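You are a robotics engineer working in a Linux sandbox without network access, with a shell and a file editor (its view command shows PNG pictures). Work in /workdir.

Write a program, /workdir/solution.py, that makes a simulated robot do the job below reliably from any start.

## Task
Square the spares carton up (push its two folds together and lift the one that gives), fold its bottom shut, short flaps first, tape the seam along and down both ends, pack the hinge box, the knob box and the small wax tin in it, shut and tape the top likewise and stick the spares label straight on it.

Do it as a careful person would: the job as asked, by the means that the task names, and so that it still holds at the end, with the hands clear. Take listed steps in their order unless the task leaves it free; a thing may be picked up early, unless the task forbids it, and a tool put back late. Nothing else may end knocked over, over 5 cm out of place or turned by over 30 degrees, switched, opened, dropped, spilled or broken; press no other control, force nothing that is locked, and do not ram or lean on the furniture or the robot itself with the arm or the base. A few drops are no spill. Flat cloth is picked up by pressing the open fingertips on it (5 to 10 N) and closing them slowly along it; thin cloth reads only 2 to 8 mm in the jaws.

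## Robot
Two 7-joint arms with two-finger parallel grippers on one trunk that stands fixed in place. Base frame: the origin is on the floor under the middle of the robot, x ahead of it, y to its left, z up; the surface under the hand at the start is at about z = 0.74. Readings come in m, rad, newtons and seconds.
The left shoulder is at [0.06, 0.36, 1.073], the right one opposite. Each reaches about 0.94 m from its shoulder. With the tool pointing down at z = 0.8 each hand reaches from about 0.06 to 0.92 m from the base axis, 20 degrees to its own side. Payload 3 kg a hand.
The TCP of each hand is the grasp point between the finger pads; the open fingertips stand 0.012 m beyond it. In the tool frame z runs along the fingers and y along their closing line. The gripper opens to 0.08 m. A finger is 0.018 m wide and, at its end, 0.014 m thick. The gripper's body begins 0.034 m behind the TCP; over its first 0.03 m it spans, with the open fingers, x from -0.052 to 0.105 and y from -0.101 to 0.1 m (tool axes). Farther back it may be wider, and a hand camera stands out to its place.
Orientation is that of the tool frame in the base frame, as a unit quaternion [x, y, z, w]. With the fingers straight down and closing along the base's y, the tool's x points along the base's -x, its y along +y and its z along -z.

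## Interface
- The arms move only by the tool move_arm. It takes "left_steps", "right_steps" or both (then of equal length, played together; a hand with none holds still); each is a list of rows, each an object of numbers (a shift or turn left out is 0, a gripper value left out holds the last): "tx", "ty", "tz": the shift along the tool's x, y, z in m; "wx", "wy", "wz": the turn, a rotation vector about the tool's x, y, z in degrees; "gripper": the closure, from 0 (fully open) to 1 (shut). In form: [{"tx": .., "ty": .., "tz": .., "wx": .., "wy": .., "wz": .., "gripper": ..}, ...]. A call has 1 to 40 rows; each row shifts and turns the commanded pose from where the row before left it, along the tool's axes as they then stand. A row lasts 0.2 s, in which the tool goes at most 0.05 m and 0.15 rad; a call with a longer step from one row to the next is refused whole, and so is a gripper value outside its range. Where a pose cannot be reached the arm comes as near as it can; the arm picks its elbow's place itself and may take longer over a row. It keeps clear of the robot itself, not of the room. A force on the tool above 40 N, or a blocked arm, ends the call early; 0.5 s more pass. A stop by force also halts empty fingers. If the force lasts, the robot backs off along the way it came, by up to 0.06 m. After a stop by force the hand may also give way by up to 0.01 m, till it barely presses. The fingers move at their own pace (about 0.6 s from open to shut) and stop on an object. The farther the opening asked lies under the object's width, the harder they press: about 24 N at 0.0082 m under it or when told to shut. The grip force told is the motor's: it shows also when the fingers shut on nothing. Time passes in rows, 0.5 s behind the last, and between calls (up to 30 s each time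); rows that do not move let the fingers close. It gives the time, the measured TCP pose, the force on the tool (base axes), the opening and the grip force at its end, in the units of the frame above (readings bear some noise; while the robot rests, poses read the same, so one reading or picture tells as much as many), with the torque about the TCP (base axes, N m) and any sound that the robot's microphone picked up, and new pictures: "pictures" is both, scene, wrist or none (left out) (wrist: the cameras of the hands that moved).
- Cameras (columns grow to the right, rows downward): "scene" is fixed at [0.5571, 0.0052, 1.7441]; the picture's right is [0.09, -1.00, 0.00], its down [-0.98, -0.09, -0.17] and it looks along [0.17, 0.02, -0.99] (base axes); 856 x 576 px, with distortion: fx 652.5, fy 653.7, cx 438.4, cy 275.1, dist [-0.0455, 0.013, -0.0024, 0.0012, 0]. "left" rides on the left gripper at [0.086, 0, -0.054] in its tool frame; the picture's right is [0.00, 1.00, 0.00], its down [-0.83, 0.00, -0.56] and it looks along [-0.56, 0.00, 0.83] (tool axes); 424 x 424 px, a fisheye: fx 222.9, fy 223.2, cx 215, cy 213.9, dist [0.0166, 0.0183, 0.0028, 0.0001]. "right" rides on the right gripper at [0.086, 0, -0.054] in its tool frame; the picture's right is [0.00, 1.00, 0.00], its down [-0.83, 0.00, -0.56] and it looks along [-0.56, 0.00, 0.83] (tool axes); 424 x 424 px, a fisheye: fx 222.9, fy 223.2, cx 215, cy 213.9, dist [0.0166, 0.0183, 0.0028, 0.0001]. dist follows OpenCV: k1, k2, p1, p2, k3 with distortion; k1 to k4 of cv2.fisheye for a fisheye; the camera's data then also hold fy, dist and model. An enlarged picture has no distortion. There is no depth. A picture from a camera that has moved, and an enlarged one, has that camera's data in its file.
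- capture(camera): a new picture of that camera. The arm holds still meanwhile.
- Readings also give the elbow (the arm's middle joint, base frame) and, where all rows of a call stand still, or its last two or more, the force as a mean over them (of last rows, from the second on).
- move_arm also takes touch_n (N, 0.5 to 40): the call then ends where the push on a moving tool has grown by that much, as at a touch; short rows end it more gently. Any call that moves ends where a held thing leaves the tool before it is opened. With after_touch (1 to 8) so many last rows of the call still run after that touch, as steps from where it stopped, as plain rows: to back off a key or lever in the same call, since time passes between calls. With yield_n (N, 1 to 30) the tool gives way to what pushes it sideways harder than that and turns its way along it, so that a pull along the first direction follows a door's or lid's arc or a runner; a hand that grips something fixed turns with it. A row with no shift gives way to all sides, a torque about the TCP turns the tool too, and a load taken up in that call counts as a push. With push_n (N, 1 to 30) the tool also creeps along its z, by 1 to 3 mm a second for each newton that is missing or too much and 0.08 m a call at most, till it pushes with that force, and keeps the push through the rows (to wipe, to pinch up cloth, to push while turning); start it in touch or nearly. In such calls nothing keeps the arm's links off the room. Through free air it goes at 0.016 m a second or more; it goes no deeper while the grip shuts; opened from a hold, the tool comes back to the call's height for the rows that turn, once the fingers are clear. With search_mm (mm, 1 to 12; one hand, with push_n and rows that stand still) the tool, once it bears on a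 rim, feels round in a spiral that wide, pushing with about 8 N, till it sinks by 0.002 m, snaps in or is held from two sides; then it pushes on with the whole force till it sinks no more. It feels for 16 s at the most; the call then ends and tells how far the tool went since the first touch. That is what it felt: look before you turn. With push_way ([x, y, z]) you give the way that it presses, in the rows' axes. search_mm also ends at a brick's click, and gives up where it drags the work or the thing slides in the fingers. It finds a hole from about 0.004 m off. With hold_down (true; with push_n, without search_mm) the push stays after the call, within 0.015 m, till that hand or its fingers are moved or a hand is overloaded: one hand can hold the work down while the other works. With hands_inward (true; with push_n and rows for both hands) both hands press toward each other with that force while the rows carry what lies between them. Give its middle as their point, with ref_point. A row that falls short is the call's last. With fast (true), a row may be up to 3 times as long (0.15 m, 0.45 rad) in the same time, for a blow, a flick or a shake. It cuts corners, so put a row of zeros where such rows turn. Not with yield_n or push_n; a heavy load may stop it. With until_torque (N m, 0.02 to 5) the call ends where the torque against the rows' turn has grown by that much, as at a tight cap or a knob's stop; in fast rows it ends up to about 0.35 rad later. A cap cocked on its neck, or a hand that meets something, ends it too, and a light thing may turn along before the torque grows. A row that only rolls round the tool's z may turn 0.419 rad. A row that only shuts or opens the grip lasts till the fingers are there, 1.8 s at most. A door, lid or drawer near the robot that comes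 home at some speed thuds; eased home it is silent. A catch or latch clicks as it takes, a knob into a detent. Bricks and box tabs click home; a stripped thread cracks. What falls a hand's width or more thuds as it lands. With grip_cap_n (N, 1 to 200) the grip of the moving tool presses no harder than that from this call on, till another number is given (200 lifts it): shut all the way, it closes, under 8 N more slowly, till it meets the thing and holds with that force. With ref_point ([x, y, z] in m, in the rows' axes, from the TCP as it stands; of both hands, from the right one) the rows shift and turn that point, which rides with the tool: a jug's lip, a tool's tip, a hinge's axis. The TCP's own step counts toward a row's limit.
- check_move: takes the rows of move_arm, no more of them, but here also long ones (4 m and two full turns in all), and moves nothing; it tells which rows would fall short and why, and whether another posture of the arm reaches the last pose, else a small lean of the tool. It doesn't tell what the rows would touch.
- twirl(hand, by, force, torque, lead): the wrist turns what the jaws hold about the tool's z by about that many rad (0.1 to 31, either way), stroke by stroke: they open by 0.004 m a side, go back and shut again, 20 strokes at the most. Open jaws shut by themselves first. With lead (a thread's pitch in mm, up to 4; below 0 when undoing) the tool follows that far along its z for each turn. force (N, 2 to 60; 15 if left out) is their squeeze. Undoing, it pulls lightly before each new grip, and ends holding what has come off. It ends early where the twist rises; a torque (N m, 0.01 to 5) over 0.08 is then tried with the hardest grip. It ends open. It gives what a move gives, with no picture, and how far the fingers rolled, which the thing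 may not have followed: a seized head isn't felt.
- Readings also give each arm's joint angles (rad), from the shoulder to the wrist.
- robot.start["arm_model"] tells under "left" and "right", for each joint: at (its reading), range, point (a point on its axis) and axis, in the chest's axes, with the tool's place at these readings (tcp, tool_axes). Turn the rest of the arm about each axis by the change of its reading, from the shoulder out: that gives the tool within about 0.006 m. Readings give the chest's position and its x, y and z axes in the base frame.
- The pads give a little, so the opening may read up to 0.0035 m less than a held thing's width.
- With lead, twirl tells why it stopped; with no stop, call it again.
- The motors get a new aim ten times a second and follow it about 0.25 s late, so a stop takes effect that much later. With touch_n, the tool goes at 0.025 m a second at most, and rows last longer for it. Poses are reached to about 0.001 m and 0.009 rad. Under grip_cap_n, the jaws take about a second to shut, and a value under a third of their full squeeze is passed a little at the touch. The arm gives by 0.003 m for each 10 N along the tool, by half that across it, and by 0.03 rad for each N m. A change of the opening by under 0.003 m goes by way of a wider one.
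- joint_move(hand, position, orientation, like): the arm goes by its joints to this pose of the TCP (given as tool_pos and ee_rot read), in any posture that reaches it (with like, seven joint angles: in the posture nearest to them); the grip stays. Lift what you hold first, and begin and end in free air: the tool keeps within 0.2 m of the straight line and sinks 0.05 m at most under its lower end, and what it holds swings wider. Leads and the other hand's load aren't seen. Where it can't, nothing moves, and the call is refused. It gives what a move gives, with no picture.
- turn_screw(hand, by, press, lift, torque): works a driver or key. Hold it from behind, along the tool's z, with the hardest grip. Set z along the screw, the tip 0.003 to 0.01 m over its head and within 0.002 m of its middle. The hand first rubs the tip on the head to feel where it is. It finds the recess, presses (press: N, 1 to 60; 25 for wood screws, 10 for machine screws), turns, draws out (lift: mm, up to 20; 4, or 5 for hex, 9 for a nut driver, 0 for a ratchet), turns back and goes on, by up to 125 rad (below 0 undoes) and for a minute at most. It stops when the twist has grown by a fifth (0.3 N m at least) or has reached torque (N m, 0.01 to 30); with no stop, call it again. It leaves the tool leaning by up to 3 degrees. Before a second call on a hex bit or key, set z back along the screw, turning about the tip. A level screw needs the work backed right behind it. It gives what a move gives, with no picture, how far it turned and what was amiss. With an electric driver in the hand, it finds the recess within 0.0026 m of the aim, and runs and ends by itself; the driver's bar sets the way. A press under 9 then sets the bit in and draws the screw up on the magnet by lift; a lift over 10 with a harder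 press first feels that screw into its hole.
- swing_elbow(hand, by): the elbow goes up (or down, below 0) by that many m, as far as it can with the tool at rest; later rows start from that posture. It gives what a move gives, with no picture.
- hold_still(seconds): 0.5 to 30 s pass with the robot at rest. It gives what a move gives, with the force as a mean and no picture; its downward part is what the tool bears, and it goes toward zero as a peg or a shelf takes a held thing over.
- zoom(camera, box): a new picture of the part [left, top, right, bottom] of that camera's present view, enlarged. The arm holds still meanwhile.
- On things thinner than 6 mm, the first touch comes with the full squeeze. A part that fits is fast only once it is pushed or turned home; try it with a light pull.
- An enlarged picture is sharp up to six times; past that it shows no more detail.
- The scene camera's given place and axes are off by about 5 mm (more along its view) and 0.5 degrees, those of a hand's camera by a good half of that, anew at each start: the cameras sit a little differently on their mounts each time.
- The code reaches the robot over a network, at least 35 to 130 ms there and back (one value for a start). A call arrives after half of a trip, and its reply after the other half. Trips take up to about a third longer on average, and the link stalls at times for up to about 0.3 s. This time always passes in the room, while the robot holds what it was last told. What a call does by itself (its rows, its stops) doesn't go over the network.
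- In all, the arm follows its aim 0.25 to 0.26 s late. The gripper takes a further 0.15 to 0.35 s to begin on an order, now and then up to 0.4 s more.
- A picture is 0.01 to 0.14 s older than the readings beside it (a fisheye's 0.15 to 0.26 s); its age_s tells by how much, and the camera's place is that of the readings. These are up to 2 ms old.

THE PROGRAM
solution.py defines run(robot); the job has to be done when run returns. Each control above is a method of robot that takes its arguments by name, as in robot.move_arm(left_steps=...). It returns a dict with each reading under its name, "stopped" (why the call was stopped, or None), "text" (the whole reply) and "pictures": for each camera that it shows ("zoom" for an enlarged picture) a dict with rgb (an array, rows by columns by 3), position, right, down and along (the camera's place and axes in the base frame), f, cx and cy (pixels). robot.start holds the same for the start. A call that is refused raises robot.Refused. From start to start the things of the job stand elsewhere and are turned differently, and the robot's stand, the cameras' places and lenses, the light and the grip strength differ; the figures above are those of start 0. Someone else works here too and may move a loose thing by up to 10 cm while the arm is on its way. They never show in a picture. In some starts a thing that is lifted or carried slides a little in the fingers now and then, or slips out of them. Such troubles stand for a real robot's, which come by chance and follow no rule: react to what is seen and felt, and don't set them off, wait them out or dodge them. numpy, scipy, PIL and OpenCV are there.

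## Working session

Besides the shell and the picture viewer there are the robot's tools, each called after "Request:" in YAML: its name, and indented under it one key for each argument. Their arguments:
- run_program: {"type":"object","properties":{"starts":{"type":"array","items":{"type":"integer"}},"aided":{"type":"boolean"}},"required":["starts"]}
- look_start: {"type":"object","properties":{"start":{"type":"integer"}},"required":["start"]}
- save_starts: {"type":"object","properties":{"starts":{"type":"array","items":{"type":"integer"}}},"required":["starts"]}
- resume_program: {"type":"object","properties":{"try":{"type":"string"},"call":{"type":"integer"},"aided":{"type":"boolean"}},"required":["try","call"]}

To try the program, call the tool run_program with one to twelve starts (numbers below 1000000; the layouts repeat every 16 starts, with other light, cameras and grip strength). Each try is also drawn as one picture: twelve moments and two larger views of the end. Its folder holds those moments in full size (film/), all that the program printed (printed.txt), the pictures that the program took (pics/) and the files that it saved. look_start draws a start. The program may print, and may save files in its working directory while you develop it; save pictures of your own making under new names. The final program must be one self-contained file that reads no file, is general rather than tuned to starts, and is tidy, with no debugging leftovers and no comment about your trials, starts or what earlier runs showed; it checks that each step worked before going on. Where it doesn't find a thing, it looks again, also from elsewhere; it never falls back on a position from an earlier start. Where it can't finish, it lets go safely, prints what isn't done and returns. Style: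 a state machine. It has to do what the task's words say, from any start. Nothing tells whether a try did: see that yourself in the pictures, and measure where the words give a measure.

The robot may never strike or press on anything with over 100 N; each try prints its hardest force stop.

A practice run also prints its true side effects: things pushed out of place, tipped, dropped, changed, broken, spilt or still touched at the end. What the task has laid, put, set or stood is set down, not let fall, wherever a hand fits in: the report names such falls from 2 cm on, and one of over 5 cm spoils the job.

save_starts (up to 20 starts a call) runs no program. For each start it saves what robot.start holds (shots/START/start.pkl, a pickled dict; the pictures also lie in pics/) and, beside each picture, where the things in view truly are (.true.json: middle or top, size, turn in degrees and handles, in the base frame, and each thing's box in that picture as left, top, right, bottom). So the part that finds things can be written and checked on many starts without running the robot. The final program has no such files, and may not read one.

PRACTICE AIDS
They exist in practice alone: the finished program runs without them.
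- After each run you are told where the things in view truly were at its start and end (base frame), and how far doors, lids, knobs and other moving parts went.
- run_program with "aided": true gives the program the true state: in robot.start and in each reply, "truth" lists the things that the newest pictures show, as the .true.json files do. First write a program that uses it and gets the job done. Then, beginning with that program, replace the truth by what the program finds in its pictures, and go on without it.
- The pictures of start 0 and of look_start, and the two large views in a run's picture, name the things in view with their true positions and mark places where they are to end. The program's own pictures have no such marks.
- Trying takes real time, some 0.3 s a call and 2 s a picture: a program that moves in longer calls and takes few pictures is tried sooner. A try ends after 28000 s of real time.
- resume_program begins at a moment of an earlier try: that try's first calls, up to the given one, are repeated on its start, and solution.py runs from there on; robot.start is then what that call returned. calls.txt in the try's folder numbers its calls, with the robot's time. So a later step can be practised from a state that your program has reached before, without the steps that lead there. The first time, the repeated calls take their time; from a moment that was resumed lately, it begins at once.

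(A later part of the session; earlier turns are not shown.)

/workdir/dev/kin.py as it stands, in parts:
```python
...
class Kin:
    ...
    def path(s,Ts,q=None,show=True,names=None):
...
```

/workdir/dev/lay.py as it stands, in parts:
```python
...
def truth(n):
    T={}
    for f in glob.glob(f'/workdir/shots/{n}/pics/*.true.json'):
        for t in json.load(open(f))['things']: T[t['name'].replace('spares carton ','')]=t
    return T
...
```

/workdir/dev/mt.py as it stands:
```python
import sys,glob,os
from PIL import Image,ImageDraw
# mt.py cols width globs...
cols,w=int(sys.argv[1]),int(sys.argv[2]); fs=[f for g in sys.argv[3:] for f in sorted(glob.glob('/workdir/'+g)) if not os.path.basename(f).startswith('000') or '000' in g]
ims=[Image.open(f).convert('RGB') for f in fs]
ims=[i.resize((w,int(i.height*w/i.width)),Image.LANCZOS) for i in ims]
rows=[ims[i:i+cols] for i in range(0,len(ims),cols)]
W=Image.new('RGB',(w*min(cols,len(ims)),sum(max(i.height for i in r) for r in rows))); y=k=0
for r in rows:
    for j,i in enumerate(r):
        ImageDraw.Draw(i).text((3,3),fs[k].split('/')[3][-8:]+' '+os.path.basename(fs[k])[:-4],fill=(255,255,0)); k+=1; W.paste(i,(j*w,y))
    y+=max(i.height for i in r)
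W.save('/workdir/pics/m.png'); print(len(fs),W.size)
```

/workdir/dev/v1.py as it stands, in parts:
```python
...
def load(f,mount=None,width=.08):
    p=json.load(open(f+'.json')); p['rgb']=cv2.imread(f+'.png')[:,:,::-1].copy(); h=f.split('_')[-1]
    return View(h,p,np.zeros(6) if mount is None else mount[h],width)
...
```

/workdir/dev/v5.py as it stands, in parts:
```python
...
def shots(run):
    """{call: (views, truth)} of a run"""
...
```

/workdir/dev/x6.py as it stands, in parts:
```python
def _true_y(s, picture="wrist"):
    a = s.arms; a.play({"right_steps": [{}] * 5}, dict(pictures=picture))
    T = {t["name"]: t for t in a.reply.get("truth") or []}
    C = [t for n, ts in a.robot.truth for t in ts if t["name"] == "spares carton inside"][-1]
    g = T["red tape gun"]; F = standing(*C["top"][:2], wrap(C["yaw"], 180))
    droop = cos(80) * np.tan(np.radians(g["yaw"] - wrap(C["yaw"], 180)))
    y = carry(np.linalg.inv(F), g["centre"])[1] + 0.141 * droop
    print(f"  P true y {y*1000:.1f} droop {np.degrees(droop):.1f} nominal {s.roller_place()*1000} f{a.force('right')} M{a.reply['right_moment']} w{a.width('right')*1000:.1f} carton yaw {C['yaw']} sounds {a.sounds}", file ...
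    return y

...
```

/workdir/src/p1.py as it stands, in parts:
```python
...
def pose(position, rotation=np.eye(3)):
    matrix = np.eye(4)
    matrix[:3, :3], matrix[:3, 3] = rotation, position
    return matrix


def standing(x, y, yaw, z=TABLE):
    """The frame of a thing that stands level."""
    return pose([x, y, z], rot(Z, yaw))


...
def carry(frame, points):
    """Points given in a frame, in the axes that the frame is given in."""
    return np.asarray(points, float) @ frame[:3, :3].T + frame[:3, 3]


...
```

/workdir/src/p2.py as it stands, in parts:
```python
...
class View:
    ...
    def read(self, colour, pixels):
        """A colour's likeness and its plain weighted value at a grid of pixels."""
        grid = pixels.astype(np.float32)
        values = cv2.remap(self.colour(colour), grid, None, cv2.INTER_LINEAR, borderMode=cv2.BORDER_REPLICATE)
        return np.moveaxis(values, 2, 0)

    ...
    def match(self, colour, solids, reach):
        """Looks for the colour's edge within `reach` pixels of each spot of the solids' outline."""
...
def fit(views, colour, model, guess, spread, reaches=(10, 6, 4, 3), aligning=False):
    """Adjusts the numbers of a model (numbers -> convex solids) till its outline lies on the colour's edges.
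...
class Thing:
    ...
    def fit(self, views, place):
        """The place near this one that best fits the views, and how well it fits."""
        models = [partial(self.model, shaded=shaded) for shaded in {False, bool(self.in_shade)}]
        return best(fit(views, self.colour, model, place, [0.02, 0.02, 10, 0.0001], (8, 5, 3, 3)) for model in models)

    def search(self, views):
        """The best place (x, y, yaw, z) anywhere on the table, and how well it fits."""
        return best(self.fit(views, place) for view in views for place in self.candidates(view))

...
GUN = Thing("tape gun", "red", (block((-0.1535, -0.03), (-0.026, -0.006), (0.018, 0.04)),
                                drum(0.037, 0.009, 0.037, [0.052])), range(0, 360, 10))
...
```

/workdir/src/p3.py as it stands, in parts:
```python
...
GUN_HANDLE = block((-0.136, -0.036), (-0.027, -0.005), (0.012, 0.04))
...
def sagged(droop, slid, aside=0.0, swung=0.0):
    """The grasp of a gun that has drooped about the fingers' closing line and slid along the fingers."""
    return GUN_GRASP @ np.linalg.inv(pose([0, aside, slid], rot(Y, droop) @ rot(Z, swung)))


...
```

```bash
cd /workdir; python3 dev/mt.py 4 330 runs/052_start273/pics/193_right.png runs/053_start273/pics/194_right.png runs/053_start273/pics/203_right.png runs/053_start273/pics/185_right.png; python3 - <<'EOF'
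import pickle,numpy as np,re,glob
exec(''.join(open(f'/workdir/src/p{i}.py').read() for i in (1,2,3)))
for d in sorted(glob.glob('runs/05[0-3]*')):
    J={n:x for n,t,x in pickle.load(open(f'{d}/joints.pkl','rb'))}
    TR=pickle.load(open(f'{d}/truth.pkl','rb'))
    L={int(m[1]):l for l in open(d+'/log.txt') if (m:=re.match(r'  (\d+) t',l))}
    for n,l in L.items():
        if 'grip' in l and 'pick_up' in l and 'fetch_gun' in l:
            g=re.search(r' g(\d+)',l); 
            if not g or int(g[1])>27: continue
            b=[t for k,ts in TR if k<n for t in ts if t['name']=='red tape gun'][-1]
            a=[t for k,ts in TR if k>n for t in ts if t['name']=='red tape gun']
            F=standing(*b['centre'][:2],b['yaw'])
            M=np.array(J[n+1]['right_moment'])
            print(d[5:],n,g[1],'grasp',np.round(carry(np.linalg.inv(F),J[n]['right_tool_pos'])*1000,1),'M',np.round(F[:3,:3].T@M,2),'droop',a[0]['tilt']-90 if a else None, 'yaw',b['yaw'])
EOF
```

```text
4 (1320, 330)
050_start256 134 20 grasp [-35.5 -17.4  30. ] M [-0.06  0.24  0.01] droop 1 yaw 92.0
050_start256 290 20 grasp [-34.9 -15.2  26.9] M [-0.12  0.23 -0.03] droop 1 yaw 93.0
051_start273 147 21 grasp [-33.3 -18.3  28.9] M [-0.09  0.24  0.01] droop 3 yaw 65.0
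051_start273 182 21 grasp [-32.7 -17.1  31. ] M [-0.07  0.25 -0.01] droop 13 yaw 65.0
051_start273 217 21 grasp [-33.5 -17.3  30.7] M [-0.1   0.26  0.03] droop 19 yaw 66.0
051_start273 253 21 grasp [-30.6 -16.7  27.7] M [-0.08  0.22 -0.02] droop 3 yaw 67.0
051_start273 289 21 grasp [-34.7 -17.2  27. ] M [-0.08  0.2   0.01] droop 17 yaw 68.0
051_start278 126 24 grasp [-34.4 -14.2  28.8] M [-0.09  0.24  0.  ] droop 0 yaw 82.0
051_start278 281 24 grasp [-33.7 -14.7  29.7] M [-0.09  0.19  0.02] droop 1 yaw 82.0
051_start287 119 22 grasp [-35.2 -13.5  28.8] M [-0.09  0.23  0.03] droop 1 yaw 100.0
051_start287 154 22 grasp [-34.6 -16.9  29.2] M [-0.14  0.23  0.03] droop 3 yaw 99.0
051_start287 190 22 grasp [-36.1 -17.3  30.6] M [-0.1   0.26  0.  ] droop 13 yaw 100.0
051_start287 226 22 grasp [-33.  -18.3  29.6] M [-0.07  0.23  0.  ] droop 11 yaw 100.0
051_start287 262 22 grasp [-35.3 -15.4  30.1] M [-0.1   0.24  0.01] droop 4 yaw 100.0
051_start288 155 22 grasp [-36.  -17.7  28.6] M [-0.1   0.25  0.03] droop 1 yaw 92.0
051_start288 310 22 grasp [-34.  -17.1  29.5] M [-0.08  0.27  0.02] droop 1 yaw 93.0
051_start293 130 23 grasp [-34.3 -16.7  29.7] M [-0.11  0.26 -0.01] droop 1 yaw 78.0
051_start293 283 23 grasp [-35.  -15.2  29.7] M [-0.08  0.24 -0.01] droop 0 yaw 80.0
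051_start293 318 24 grasp [-35.1 -16.5  29.9] M [-0.07  0.24  0.02] droop 0 yaw 80.0
052_start273 151 21 grasp [-32.9 -18.   31. ] M [-0.06  0.25  0.  ] droop 1 yaw 65.0
053_start273 151 21 grasp [-34.1 -17.2  31.3] M [-0.05  0.22 -0.01] droop 17 yaw 65.0
```

View /workdir/pics/m.png

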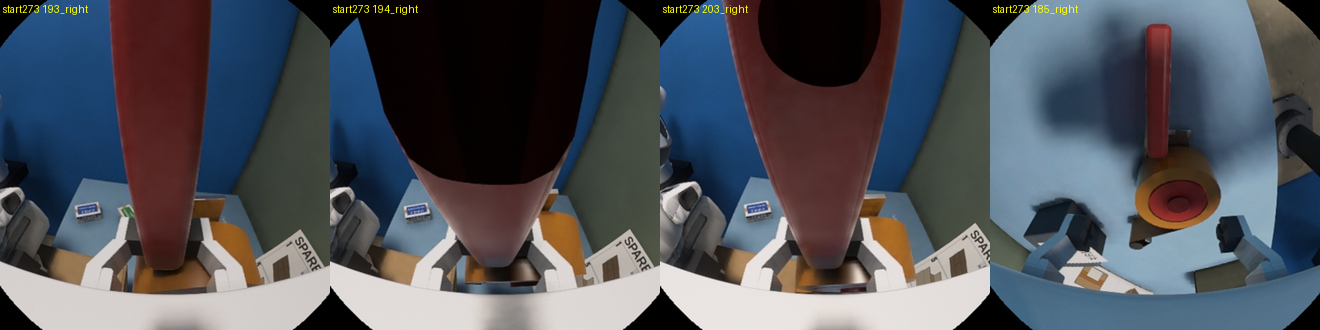

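```bash
cd /workdir; ls -d runs/04[89]*; for d in $(grep -l "  P plan" runs/04*/log.txt); do echo $d; grep "  P " $d | sed 's/nominal//; s/carton yaw//' | paste -sd' ' | sed 's/  P plan/\n/g' | cut -c1-260; done | head -70
```

```text
runs/048_start228
runs/048_start256
runs/048_start258
runs/049_start228
runs/049_start256
runs/049_start258
runs/049_start263
runs/049_start264
runs/049_start228/log.txt
  P true y 3.6 droop -0.2  [142.043   0.214 -46.969] f[ 0.9  0.4 -0.2] M[-0.01, 0.16, 0.04] w22.1  1.0 sounds    P grip 40.8 
 y-20 d9   P true y -21.6 droop 0.0  [123.054 -24.641 -30.585] f[ 4.9 -0.9 -0.5] M[-0.03, -0.88, -0.05] w22.1  1.0 sounds  
 y-16 d9   P true y -17.4 droop -0.3  [123.662 -20.723 -31.26 ] f[ 5.  -0.2 -1.2] M[-0.04, -0.94, -0.06] w21.8  1.0 sounds  
 y-13 d9   P true y -16.0 droop -0.2  [123.244 -18.34  -29.169] f[ 5.9  0.2 -0.5] M[-0.11, -0.94, -0.1] w21.8  1.0 sounds rip   P true y -14.6 droop 0.0  [123.402 -18.072 -20.064] f[ 5.8  0.9 -1.2] M[-0.03, -0.95, -0.09] w21.8  1.0 sounds    P true y -15.6 dro
runs/049_start258/log.txt
  P true y 21.0 droop 4.4  [139.242  -0.091 -47.655] f[-0.7  0.3  0.8] M[-0.04, 0.11, 0.0] w21.7  1.0 sounds    P grip 31.2 
 y20 d9   P true y 16.8 droop 3.4  [124.412  -1.58  -30.085] f[ 4.8 -0.2 -0.9] M[-0.12, -0.74, -0.12] w22.3  1.0 sounds  
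 y16 d9   P true y 11.8 droop 3.4  [124.748  -7.14  -30.771] f[ 5.5  0.  -0.7] M[-0.03, -0.75, -0.13] w22.0  1.0 sounds rip   P true y 11.3 droop 3.2  [124.341  -6.927 -20.678] f[ 4.6 -0.5  0.2] M[-0.12, -0.59, -0.11] w21.9  1.0 sounds rip   P true y 11.8 droo
runs/049_start263/log.txt
  P true y 0.9 droop 0.0  [139.837   0.085 -47.364] f[-0.6  0.5  0.6] M[0.05, 0.15, 0.04] w22.2  -1.0 sounds    P grip 34.8 
 y0 d0   P true y -1.1 droop -0.3  [127.457  -1.521 -29.647] f[0.7 0.  0.3] M[0.03, -0.09, -0.01] w22.2  -1.0 sounds  
 y0 d2   P true y -1.0 droop -0.7  [126.943  -2.1   -29.874] f[ 2.5 -0.2  0.9] M[-0.07, -0.33, 0.01] w22.2  -1.0 sounds  
 y0 d4   P true y -0.8 droop -0.2  [126.933  -1.681 -29.786] f[ 3.9 -0.6  0.1] M[-0.03, -0.48, -0.04] w22.2  -1.0 sounds  
 y0 d6   P true y -0.8 droop -0.2  [126.905  -1.771 -30.983] f[ 3.3 -0.8  0.1] M[-0.1, -0.49, -0.04] w22.2  -1.0 sounds rip   P true y -0.2 droop -0.3  [127.259  -1.657 -20.781] f[ 2.9 -1.2 -0.2] M[-0.08, -0.47, -0.04] w22.2  -1.0 sounds    P true y -0.8 droop
runs/049_start264/log.txt
  P true y -2.6 droop 0.2  [140.485   0.365 -45.947] f[ 0.5  0.2 -0.3] M[0.0, 0.09, 0.02] w22.0  -1.0 sounds    P grip 32.8 
 y0 d0   P true y 1.1 droop 0.2  [124.165   3.701 -29.857] f[1.5 1.1 0.3] M[0.01, -0.11, -0.03] w22.0  -1.0 sounds  
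 y0 d2   P true y -0.9 droop 0.2  [124.843   1.8   -28.176] f[-0.6  0.   0.6] M[0.0, 0.11, 0.01] w22.0  -1.0 sounds  
 y0 d4   P true y -0.8 droop -0.2  [124.214   2.025 -29.885] f[ 1.9  0.6 -1.2] M[-0.03, -0.34, -0.05] w22.0  -1.0 sounds  
 y0 d6   P true y -1.8 droop -0.2  [123.051   1.084 -30.082] f[ 5.4 -1.1 -0.1] M[-0.09, -0.74, -0.06] w22.1  -1.0 sounds rip   P true y -0.8 droop -0.2  [122.936   1.782 -19.782] f[ 4.8 -0.4  0. ] M[-0.06, -0.72, -0.1] w22.1  -1.0 sounds rip   P true y -0.8 dr
```

```bash
cd /workdir; sed -n 1,175p src/p2.py
```

```text
# ---------------------------------------------------------------------------------------------- sight

# Each colour has a measure of the logarithms of red, green and blue, about 1 on it and 0 around it, that tells
# it apart in any light, and weights for the plain values, which put its edges in the right place.
COLOURS = {
    "card": (lambda r, g, b: (r - b + 0.3) / 0.75, (1, 0, -1)),
    "shaded card": (lambda r, g, b: (r - b + 0.35) / 0.6 + np.clip(5 - b, 0, 1) / 2, (1, 0, -1)),
    "green": (lambda r, g, b: (g - 0.7 * r - 0.3 * b - 0.3 * np.maximum(r - b, 0)) / 0.35, (-1.5, 1, -0.3)),
    "blue": (lambda r, g, b: (1.5 * b - r / 2 - g - 0.1) / 0.7, (-1, -0.7, 1)),
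    "yellow": (lambda r, g, b: np.minimum((g - r / 2 - b / 2) / 0.35, (r - b + 0.2) / 0.8), (0.5, 0.5, -1)),
    "red": (lambda r, g, b: (r / 2 + b / 2 - g) / 0.4, (0.7, -1, 0.3)),
    "white": (lambda r, g, b: (r - np.log(70)) / 0.9 - 2 * np.maximum(np.abs(r - b) - 0.3, 0), (1, 0, 0)),
    "white on card": (lambda r, g, b: (b - np.log(90)) / 0.8, (0, 0, 1)),
}


class View:
    """One picture of a hand's camera. `mount` corrects the camera's stated place (a shift and a turn)."""

    def __init__(self, hand, picture, mount, width):
        self.hand, self.mount, self.picture = hand, mount, picture
        self.position = np.array(picture["position"])
        self.axes = np.column_stack([unit(picture[axis]) for axis in ("right", "down", "along")])
        self.centre = np.array([picture["cx"], picture["cy"]]) - 0.5
        self.rgb = np.asarray(picture["rgb"], np.float32)
        self.gap = picture["f"] * np.arctan(width / 0.22) - 10
        self.maps = {}

    def colour(self, name):
        if name not in self.maps:
            measure, weights = COLOURS[name]
            likeness = np.clip(measure(*np.log(np.moveaxis(self.rgb, 2, 0) + 6)), -0.2, 1.3)
            self.maps[name] = np.dstack([likeness, self.rgb @ weights]).astype(np.float32)
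        return self.maps[name]

    def pixels(self, points, mount=None):
        mount = self.mount if mount is None else mount
        rays = (points - self.position) @ self.axes
        x, y, z = np.moveaxis(rays + mount[:3] + np.cross(mount[3:], rays), -1, 0)
        radius = np.hypot(x, y) + 1e-12
        angle = np.arctan2(radius, z)
        scale = angle * np.polyval([*self.picture["dist"][::-1], 1], angle ** 2) / radius
        return self.centre + np.stack([self.picture["f"] * scale * x, self.picture["fy"] * scale * y], -1)

    def shows(self, pixels):
        """Which pixels lie in the picture and clear of the camera's own hand."""
        right, low = np.moveaxis(pixels - self.centre, -1, 0)
        framed = (np.abs(right) < 203) & (low > -208) & (np.hypot(right, low) < 235)
        return framed & ((low < 48) | ((low < 115) & (np.abs(right) < self.gap)))

    def read(self, colour, pixels):
        """A colour's likeness and its plain weighted value at a grid of pixels."""
        grid = pixels.astype(np.float32)
        values = cv2.remap(self.colour(colour), grid, None, cv2.INTER_LINEAR, borderMode=cv2.BORDER_REPLICATE)
        return np.moveaxis(values, 2, 0)

    def warmth(self, points):
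        """How much redder than blue a grid of points looks."""
        rgb = cv2.remap(self.rgb, self.pixels(points).astype(np.float32), None, cv2.INTER_LINEAR) + 6
        return np.log(rgb[..., 0] / rgb[..., 2])

    def outline(self, solids):
        """Spots along the outline of some convex solids: two corners each and the share of the way between."""
        corners = np.concatenate(solids)
        rays = (corners - self.position) @ axes(corners.mean(0) - self.position, self.axes[:, 0])
        flat = (self.picture["f"] * rays[:, :2] / np.maximum(rays[:, 2:], 0.02)).astype(np.float32)
        ends = np.cumsum([0] + [len(solid) for solid in solids])
        hulls = [low + cv2.convexHull(flat[low:high], returnPoints=False).ravel() for low, high in zip(ends, ends[1:])]
        first = np.concatenate(hulls)
        second = np.concatenate([np.roll(hull, -1) for hull in hulls])
        sides = flat[second] - flat[first]
        lengths = np.linalg.norm(sides, axis=1) + 1e-6
        outward = np.column_stack([sides[:, 1], -sides[:, 0]]) / lengths[:, None]
        along = np.interp(np.arange(1, lengths.sum(), 3), np.cumsum([0, *lengths]), range(len(first) + 1))
        side, share = along.astype(int), along % 1
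        beside = flat[first[side]] + share[:, None] * sides[side] + 2.5 * outward[side]
        beyond = beside @ outward.T - np.sum(flat[first] * outward, 1)
        free = np.maximum.reduceat(beyond, np.cumsum([0] + [len(hull) for hull in hulls[:-1]]), 1).min(1) > 0
        return first[side[free]], second[side[free]], share[free, None]

    def match(self, colour, solids, reach):
        """Looks for the colour's edge within `reach` pixels of each spot of the solids' outline."""
        first, second, share = self.outline(solids)
        corners = np.concatenate(solids)
        spots = corners[first] + share * (corners[second] - corners[first])
        pixels = self.pixels(spots)
        ahead = self.pixels(spots + 0.01 * (corners[second] - corners[first])) - pixels
        normals = np.column_stack([ahead[:, 1], -ahead[:, 0]]) / (np.linalg.norm(ahead, axis=1)[:, None] + 1e-9)
        offsets = np.arange(-reach - 1, reach + 2)
        lines = self.read(colour, pixels[:, None] + np.arange(-reach - 4, reach + 5)[:, None] * normals[:, None])
        means = (lines[..., :-2] + lines[..., 1:-1] + lines[..., 2:]) / 3
        inside, (drop, steps) = means[0, :, :-4], means[..., :-4] - means[..., 4:]
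        merit = (inside > 0.4) * np.clip(drop, 0, 0.5) * np.sqrt(np.maximum(steps, 0))
        peaks = (steps[:, 1:-1] >= steps[:, :-2]) & (steps[:, 1:-1] > steps[:, 2:])
        merit = merit[:, 1:-1] * peaks * np.exp(-0.5 * (offsets[1:-1] / reach) ** 2)
        row, top = np.arange(len(merit)), 1 + np.argmax(merit, 1)
        before, peak, after = (steps[row, top + k] for k in (-1, 0, 1))
        offset = offsets[top] + np.clip((after - before) / (2 * np.maximum(2 * peak - before - after, 1e-3)), -1, 1)
        edges = pixels + offset[:, None] * normals
        shown = self.shows(pixels)
        found = shown & self.shows(edges) & (merit.max(1) > 0) & (drop[row, top] > 0.15) & (peak > 12)
        return Match(first[found], second[found], share[found], edges[found], normals[found], shown.sum(), len(shown))


@dataclass
class Match:
    """Edges found in a picture for spots on an outline, and how many spots were in sight, of how many."""
    first: np.ndarray
    second: np.ndarray
    share: np.ndarray
    edges: np.ndarray
    normals: np.ndarray
    shown: int
    spots: int

    def misses(self, view, corners, mount):
        spots = corners[self.first] + self.share * (corners[self.second] - corners[self.first])
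        return np.sum((view.pixels(spots, mount) - self.edges) * self.normals, 1)


def fit(views, colour, model, guess, spread, reaches=(10, 6, 4, 3), aligning=False):
    """Adjusts the numbers of a model (numbers -> convex solids) till its outline lies on the colour's edges.

    `spread` says how far each number may be from the guess. When aligning, six more numbers for each hand
    follow the model's own: its camera's mount. Returns the numbers and the share of the outline that fits.
    """
    guess, spread = np.array(guess, float), np.array(spread, float)
    own = len(guess) - 12 * aligning

    def misses(numbers):
        corners = np.concatenate(model(numbers[:own]))
        mounts = dict(zip(SIDE, numbers[own:].reshape(-1, 6)))
        return np.concatenate([match.misses(view, corners, mounts.get(view.hand))
                               for view, match in zip(views, matches)])

    numbers = guess.copy()
    for reach in reaches:
        matches = [view.match(colour, model(numbers[:own]), reach) for view in views]
        miss = misses(numbers)
        slopes = np.column_stack([(misses(numbers + nudge) - miss) * 100 for nudge in np.diag(spread / 100)])
        change = np.zeros(len(guess))
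        for scale in reach * np.array([1, 0.5, 0.3, 0.2]):
            weights = 0.3 / (1 + ((miss + slopes @ change) / scale) ** 2) ** 2
            change = -np.linalg.solve(slopes.T * weights @ slopes + np.eye(len(guess)),
                                      slopes.T * weights @ miss + (numbers - guess) / spread)
        numbers += change * spread
    shown = max(sum(match.shown for match in matches), 0.8 * min(match.spots for match in matches), 1)
    return numbers, np.sum(np.abs(misses(numbers)) < 1.5) / shown


def best(fits):
    return max(fits, key=lambda result: result[1])


def block(xs, ys, zs):
    return np.array(list(product(xs, ys, zs)), float)


def drum(x, y, radius, zs):
    return np.array([[x + radius * cos(angle), y + radius * sin(angle), z] for angle in range(0, 360, 15) for z in zs])


@dataclass(frozen=True, eq=False)
class Thing:
    """Something that lies level, known by the solids in it that have one colour (`in_shade`: if its sides are dark)."""
    name: str
    colour: str
    solids: tuple
    yaws: range
    size: tuple = ()
    in_shade: tuple = ()

    def model(self, place, shaded=False):
        frame = standing(*place)
        return [carry(frame, solid) for solid in (self.in_shade if shaded else self.solids)]
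```

```bash
cd /workdir; for d in runs/049_start{263,264,258,228}/log.txt; do echo $d; grep "  P true" $d | sed 's/nominal//; s/carton yaw//; s/  P true //' | cut -c1-130 | tail -7; done
```

```text
runs/049_start263/log.txt
y -1.0 droop -0.7  [126.943  -2.1   -29.874] f[ 2.5 -0.2  0.9] M[-0.07, -0.33, 0.01] w22.2  -1.0 sounds 
y -0.8 droop -0.2  [126.933  -1.681 -29.786] f[ 3.9 -0.6  0.1] M[-0.03, -0.48, -0.04] w22.2  -1.0 sounds 
y -0.8 droop -0.2  [126.905  -1.771 -30.983] f[ 3.3 -0.8  0.1] M[-0.1, -0.49, -0.04] w22.2  -1.0 sounds rip
y -0.2 droop -0.3  [127.259  -1.657 -20.781] f[ 2.9 -1.2 -0.2] M[-0.08, -0.47, -0.04] w22.2  -1.0 sounds 
y -0.8 droop -0.2  [126.67   -1.979  -9.981] f[ 4.3 -0.4  0.2] M[-0.07, -0.52, -0.07] w22.2  -1.0 sounds rip
y 0.2 droop -0.2  [122.811  -0.182  -0.878] f[1.5 0.1 0.7] M[0.01, -0.01, 0.02] w22.2  -1.0 sounds 
y 0.2 droop -0.2  [121.245  -0.483   9.236] f[-0.8  0.2 -0.2] M[-0.02, 0.11, -0.02] w22.2  -1.0 sounds 
runs/049_start264/log.txt
y -0.9 droop 0.2  [124.843   1.8   -28.176] f[-0.6  0.   0.6] M[0.0, 0.11, 0.01] w22.0  -1.0 sounds 
y -0.8 droop -0.2  [124.214   2.025 -29.885] f[ 1.9  0.6 -1.2] M[-0.03, -0.34, -0.05] w22.0  -1.0 sounds 
y -1.8 droop -0.2  [123.051   1.084 -30.082] f[ 5.4 -1.1 -0.1] M[-0.09, -0.74, -0.06] w22.1  -1.0 sounds rip
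y -0.8 droop -0.2  [122.936   1.782 -19.782] f[ 4.8 -0.4  0. ] M[-0.06, -0.72, -0.1] w22.1  -1.0 sounds rip
y -0.8 droop -0.2  [122.929   2.307 -10.382] f[ 4.4 -1.2  0.1] M[-0.06, -0.72, -0.09] w22.1  -1.0 sounds 
y -0.4 droop 0.0  [119.833   2.139  -0.277] f[ 2.7 -0.4  2.4] M[0.03, -0.31, -0.06] w22.1  -1.0 sounds 
y 0.5 droop 0.0  [117.212   2.973   9.548] f[ 0.2 -0.7 -0.3] M[-0.01, 0.13, 0.0] w22.0  -1.0 sounds 
runs/049_start258/log.txt
y 21.0 droop 4.4  [139.242  -0.091 -47.655] f[-0.7  0.3  0.8] M[-0.04, 0.11, 0.0] w21.7  1.0 sounds 
y 16.8 droop 3.4  [124.412  -1.58  -30.085] f[ 4.8 -0.2 -0.9] M[-0.12, -0.74, -0.12] w22.3  1.0 sounds 
y 11.8 droop 3.4  [124.748  -7.14  -30.771] f[ 5.5  0.  -0.7] M[-0.03, -0.75, -0.13] w22.0  1.0 sounds rip
y 11.3 droop 3.2  [124.341  -6.927 -20.678] f[ 4.6 -0.5  0.2] M[-0.12, -0.59, -0.11] w21.9  1.0 sounds rip
y 11.8 droop 3.4  [124.509  -6.469  -9.776] f[ 4.6  0.8 -1.5] M[-0.07, -0.68, -0.1] w21.9  1.0 sounds 
y 13.3 droop 3.6  [121.736  -5.426   0.114] f[3.7 0.2 2.5] M[-0.01, -0.34, -0.04] w21.9  1.0 sounds 
y 14.8 droop 4.2  [117.337  -5.412  10.239] f[0.8 0.6 0.6] M[0.01, 0.13, -0.02] w21.6  1.0 sounds 
runs/049_start228/log.txt
y -21.6 droop 0.0  [123.054 -24.641 -30.585] f[ 4.9 -0.9 -0.5] M[-0.03, -0.88, -0.05] w22.1  1.0 sounds 
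y -17.4 droop -0.3  [123.662 -20.723 -31.26 ] f[ 5.  -0.2 -1.2] M[-0.04, -0.94, -0.06] w21.8  1.0 sounds 
y -16.0 droop -0.2  [123.244 -18.34  -29.169] f[ 5.9  0.2 -0.5] M[-0.11, -0.94, -0.1] w21.8  1.0 sounds rip
y -14.6 droop 0.0  [123.402 -18.072 -20.064] f[ 5.8  0.9 -1.2] M[-0.03, -0.95, -0.09] w21.8  1.0 sounds 
y -15.6 droop 0.0  [122.946 -18.577  -9.371] f[5.8 0.2 0.2] M[-0.03, -0.82, -0.08] w21.8  1.0 sounds 
y -14.1 droop 0.2  [120.417 -17.351   2.516] f[ 3.6 -1.6  2.8] M[0.0, -0.5, -0.07] w21.8  1.0 sounds rip
y -12.1 droop 0.2  [114.673 -15.951  10.953] f[-0.4  0.1  0.3] M[0.01, 0.17, 0.02] w22.0  1.0 sounds 
```

```bash
cd /workdir; cat dev/v5.py | head -30; cat dev/v1.py | head -30; ls dev
```

```text
from v1 import *
import re,ast,pickle,os
def shots(run):
    """{call: (views, truth)} of a run"""
    d=f'/workdir/runs/{run}'; rows=[ast.literal_eval(l) for l in open(d+'/states.txt')]
    M=dict(dict((a[1],b) for a,b in rows[-1][2][1])['mounts'][1] and [(a[1],np.array(b[1])) for a,b in dict((a[1],b) for a,b in rows[-1][2][1])['mounts'][1]])
    calls=[(int(m[1]),dict(zip(re.findall(r' ([LR])\[',l),map(float,re.findall(r' w(-?[\d.]+)',l))))) for l in open(d+'/log.txt') if (m:=re.match(r'  (\d+) t\d+ rest:\d+<views',l))]
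    fs=sorted({os.path.basename(f)[:-4] for f in glob.glob(d+'/pics/*.png')},key=lambda f:(int(f.split('_')[0]),f)); ks=sorted({int(f.split('_')[0]) for f in fs})[1:]
    T=dict(pickle.load(open(d+'/truth.pkl','rb'))) if os.path.exists(d+'/truth.pkl') else {}
    return {n:([load(f'{d}/pics/{f}',M,w[f.split('_')[1][0].upper()]/1000) for f in fs if int(f.split('_')[0])==k and 'scene' not in f and f.split('_')[1][0].upper() in w],{t['name'].replace('spares carton ',''):t for t in T.get(n,[])}) for (n,w),k in zip(calls,ks)}
import sys,json,glob,time
exec(open('/workdir/src/p1.py').read()+open('/workdir/src/p2.py').read())
np.set_printoptions(precision=1,suppress=True,linewidth=170)
def load(f,mount=None,width=.08):
    p=json.load(open(f+'.json')); p['rgb']=cv2.imread(f+'.png')[:,:,::-1].copy(); h=f.split('_')[-1]
    return View(h,p,np.zeros(6) if mount is None else mount[h],width)
def err(p,t,per=360): return np.r_[(p[:2]-t[:2])*1000,wrap(p[2]-t[2],per)]
def draw(v,colour,solids,reach=3,s=2,crop=None):
    im=cv2.resize(v.picture['rgb'],None,fx=s,fy=s,interpolation=cv2.INTER_CUBIC); f,g,sh=v.outline(solids); c=np.concatenate(solids)
    px=v.pixels(c[f]+sh*(c[g]-c[f]))
    for p in px: cv2.circle(im,tuple(np.int32((p+.5)*s)),1,(255,0,255),-1)
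    for p in v.match(colour,solids,reach).edges: cv2.circle(im,tuple(np.int32((p+.5)*s)),1,(0,255,0),-1)
    if crop:
        m=np.int32(np.clip((px.min(0)+px.max(0))/2*s-crop/2,0,424*s-crop)); im=im[m[1]:m[1]+crop,m[0]:m[0]+crop]
    return im
def save(ims,cols):
    ims=ims+[0*ims[0]]*(-len(ims)%cols)
    cv2.imwrite('/workdir/pics/m.png',np.vstack([np.hstack(ims[i:i+cols]) for i in range(0,len(ims),cols)])[:,:,::-1])
if __name__=='__main__':
  for d in sorted(glob.glob('/workdir/runs/028*')):
    T=json.load(open(d+'/truth.json')); M={h:np.zeros(6) for h in SIDE}
    V={k:[load(f'{d}/pics/{k:03d}_{h}',M) for h in SIDE] for k in (2,5,8,10,13)}
    i=T['spares carton inside']; c=np.array(i['top'])+rot(Z,i['yaw']+90)@[.045,-.08,0]; ft=np.array([c[0],c[1],i['yaw']+90])
    t0=time.time(); p,s=FLAT.search(V[2]); print(d[-8:],'flat',err(p,ft),'%.2f %.1fs'%(s,time.time()-t0),end=' ')
    n,s=fit(V[2]+V[5]+V[8],'card',FLAT.model,[*p,*[0]*12],[.02,.02,5]+([.002]*3+[.004]*3)*2,(6,4,3,3),True)
    print('cal',err(n,ft),'%.2f'%s,n[3:]*1000)
    for h,m in zip(SIDE,n[3:].reshape(2,6)): M[h][:]=m
    for th,nm,per,more in ((HINGES,'hinge box',180,[(13,0)]),(KNOBS,'knob box',180,[(10,0)]),(TIN,'small wax tin',1e-9,[]),(GUN,'red tape gun',360,[(10,1)]),(LABEL,'spares label',360,[(13,1)])):
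        t=np.array([*T[nm]['centre'][:2],T[nm]['yaw']]); t0=time.time(); p,s=th.search(V[2]); o=f'   {nm[:5]} {err(p,t,per)} {s:.2f} {time.time()-t0:.1f}s'
        for k,j in more: q,s=th.fit([V[k][j]],p); o+=f' near {err(q,t,per)} {s:.2f}'
b.py
c1.py
chk.py
col.py
dry.py
e1.py
e10.py
e11.py
e12.py
e13.py
e14.py
e2.py
e3.py
e4.py
e5.py
e6.py
e7.py
e8.py
e9.py
el.py
fe.py
fw.py
g1.py
harness.py
hs.py
jt.py
k1.py
k2.py
k3.py
k4.py
k5.py
k6.py
k9.py
kin.py
lay.py
lb.py
lg.py
lh.py
lib.py
m1.py
mk.sh
mo.py
mont.py
mt.py
pk.py
pl.py
pp.sh
rect.py
sl.py
src_ctx10
src_ctx11a
src_ctx7
src_ctx8
src_ctx9
st1.py
st2.py
st3.py
st4.py
st5.py
st6.py
st7.py
sv.py
tp.py
tv.py
v1.py
v10.py
v11.py
v12.py
v13.py
v14.py
v2.py
v3.py
v4.py
v5.py
v6.py
v7.py
v8.py
v9.py
x1.py
x2.py
x3.py
x4.py
x5.py
x6.py
x7.py
```

```bash
cd /workdir/dev; cat > v15.py <<'EOF'
from v5 import *
exec(open('/workdir/src/p3.py').read())
import pickle
C=[]
for d in sorted(glob.glob('/workdir/runs/05[0-1]*')+['/workdir/runs/053_start273']):
    run=os.path.basename(d); J={n:x for n,t,x in pickle.load(open(d+'/joints.pkl','rb'))}
    ns=[int(m[1]) for l in open(d+'/log.txt') if (m:=re.match(r'  (\d+) t\d+ rest:\d+<views:\d+<fetch_gun',l))]
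    if '053' in run:
        C.append((run,156,[load(d+'/pics/194_right',None,.022)],pose(J[156]['right_tool_pos'],Rotation.from_quat(J[156]['right_ee_rot']).as_matrix()),17)); continue
    S=shots(run)
    for n in ns:
        V,T=S[n]; g=T['red tape gun']
        C.append((run,n,V,pose(J[n]['right_tool_pos'],Rotation.from_quat(J[n]['right_ee_rot']).as_matrix()),g['tilt']-90))
for run,n,V,H,t in C:
    def handle(numbers): return [carry(H @ np.linalg.inv(sagged(*numbers)), GUN_HANDLE)]
    o=f'{run[:3]} {run[-3:]} {n} true {t:3.0f}'
    for g in (0,8,14):
        p,s=fit(V,GUN.colour,handle,[g,0,0,0],[8,.003,.003,2],(24,16,10,6,4,3)); o+=f' | {p[0]:5.1f} {p[1]*1000:4.1f} s{s:.2f}'
    print(o)
EOF
python3 v15.py
```

```text
050 256 139 true   1 |   0.3  0.8 s0.52 |   0.3  0.8 s0.52 |   7.6  0.1 s0.22
050 256 295 true   1 |   0.6 -2.2 s0.46 |   0.7 -2.2 s0.47 |   0.7 -2.1 s0.47
050 258 117 true   0 |  -0.1  1.6 s0.50 |  -0.0  1.7 s0.51 |   7.7  0.1 s0.22
050 258 271 true   0 |  -0.5  1.4 s0.51 |  -0.5  1.4 s0.50 |   7.6  0.1 s0.22
050 261 146 true   0 |  -0.0 -2.3 s0.47 |   0.0 -2.2 s0.47 |   0.0 -2.2 s0.47
050 261 321 true   0 |   0.2 -3.5 s0.44 |   0.3 -3.4 s0.44 |   0.3 -3.4 s0.44
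050 263 109 true   0 |   0.2 -1.1 s0.49 |   0.3 -1.1 s0.50 |   6.5 -0.3 s0.18
050 263 262 true  -1 |   0.0 -0.1 s0.51 |   0.1 -0.1 s0.51 |   7.0 -0.2 s0.18
050 264 115 true   4 |   4.2  0.5 s0.44 |   4.2  0.6 s0.44 |   4.3  0.6 s0.45
050 264 268 true  -1 |   0.1  1.6 s0.50 |   0.1  1.7 s0.51 |   5.8 -0.3 s0.25
050 267 113 true   0 |  -0.2 -0.1 s0.52 |  -0.2 -0.0 s0.52 |  -0.1  0.0 s0.52
050 267 163 true   0 |  -0.1 -0.8 s0.51 |  -0.0 -0.7 s0.51 |   7.5  0.0 s0.24
050 267 336 true   0 |   0.2  0.6 s0.54 |   0.3  0.6 s0.54 |   0.3  0.6 s0.53
050 270 124 true   0 |   0.1  0.7 s0.50 |   0.1  0.7 s0.50 |   6.7 -0.1 s0.22
050 270 282 true   0 |   0.1  0.9 s0.49 |   0.1  1.0 s0.49 |   7.0 -0.1 s0.22
051 273 152 true   3 |   3.2 -0.3 s0.46 |   3.2 -0.3 s0.46 |   3.2 -0.2 s0.45
051 273 187 true  13 |   0.0  0.0 s0.00 |  12.3 -0.4 s0.11 |  13.1 -0.4 s0.10
051 273 222 true  19 |   0.0  0.0 s0.00 |   8.0  0.0 s0.00 |  16.4 -0.2 s0.01
051 273 258 true   3 |   3.7 -0.8 s0.41 |   3.7 -0.8 s0.41 |   3.7 -0.7 s0.41
051 273 294 true  17 |   0.0  0.0 s0.00 |   8.0  0.0 s0.00 |  14.0  0.0 s0.00
051 275 101 true   0 |   0.0  0.6 s0.48 |   0.1  0.7 s0.48 |   6.4  0.1 s0.24
051 275 280 true   0 |  -0.4  1.6 s0.47 |  -0.3  1.7 s0.47 |   6.6  0.2 s0.24
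051 276 137 true   0 |  -0.4 -0.2 s0.45 |  -0.3 -0.1 s0.44 |   5.5 -0.2 s0.23
051 276 298 true   0 |   0.3 -0.4 s0.42 |   0.4 -0.3 s0.43 |   5.7 -0.3 s0.24
051 278 131 true   0 |   0.1  0.0 s0.48 |   0.2  0.1 s0.48 |   0.2  0.2 s0.48
051 278 286 true   1 |   1.0  1.2 s0.49 |   1.1  1.3 s0.50 |   8.4  0.3 s0.22
051 281 175 true   0 |  -0.1  0.9 s0.46 |  -0.1  0.9 s0.46 |   6.1 -0.2 s0.22
051 281 327 true   4 |   4.0 -0.1 s0.37 |   4.0 -0.0 s0.37 |   7.3 -0.2 s0.20
051 282 115 true   0 |   0.4  1.3 s0.52 |   0.5  1.4 s0.52 |   8.4  0.2 s0.23
051 282 288 true  -1 |  -0.4  0.7 s0.53 |  -0.3  0.7 s0.53 |   8.3  0.1 s0.23
051 284 167 true   0 |  -0.5  0.9 s0.48 |  -0.5  1.0 s0.48 |   6.9  0.0 s0.22
051 284 344 true   0 |  -0.1 -0.4 s0.46 |  -0.1 -0.3 s0.46 |   6.9 -0.0 s0.22
051 285 124 true   0 |   0.2 -0.4 s0.55 |   0.2 -0.3 s0.55 |   0.2 -0.3 s0.55
051 287 124 true   1 |   1.4  3.5 s0.50 |   1.4  3.6 s0.51 |   8.7  0.2 s0.22
051 287 159 true   3 |   2.4  3.8 s0.47 |   2.5  3.9 s0.47 |   9.1  0.3 s0.22
051 287 195 true  13 |   8.5  0.4 s0.17 |  11.0  0.6 s0.14 |  11.4  0.9 s0.14
051 287 231 true  11 |   9.4  1.6 s0.24 |   9.4  1.7 s0.22 |   9.4  1.6 s0.23
051 287 267 true   4 |   4.1  4.3 s0.45 |   4.2  4.4 s0.45 |   9.4  0.3 s0.22
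051 288 160 true   1 |   0.6  0.9 s0.49 |   0.7  1.0 s0.49 |   8.5  0.1 s0.22
051 288 315 true   1 |   0.4  1.5 s0.50 |   0.4  1.6 s0.50 |   8.6  0.1 s0.22
051 290 116 true   0 |   0.1 -0.4 s0.43 |   0.1 -0.3 s0.43 |  14.0  0.0 s0.00
051 290 270 true   0 |   0.4 -1.9 s0.38 |   0.4 -1.8 s0.38 |  14.0  0.0 s0.00
051 293 135 true   1 |   0.6  2.0 s0.53 |   0.6  2.0 s0.52 |   0.7  2.2 s0.53
051 293 288 true   0 |   0.0  2.3 s0.53 |   0.1  2.4 s0.52 |   0.2  2.5 s0.52
051 293 323 true   0 |   0.4  2.5 s0.51 |   0.5  2.7 s0.51 |   0.6  2.8 s0.52
053 273 156 true  17 |   0.0  0.0 s0.00 |   8.0  0.0 s0.00 |   8.3 -2.8 s0.11
```

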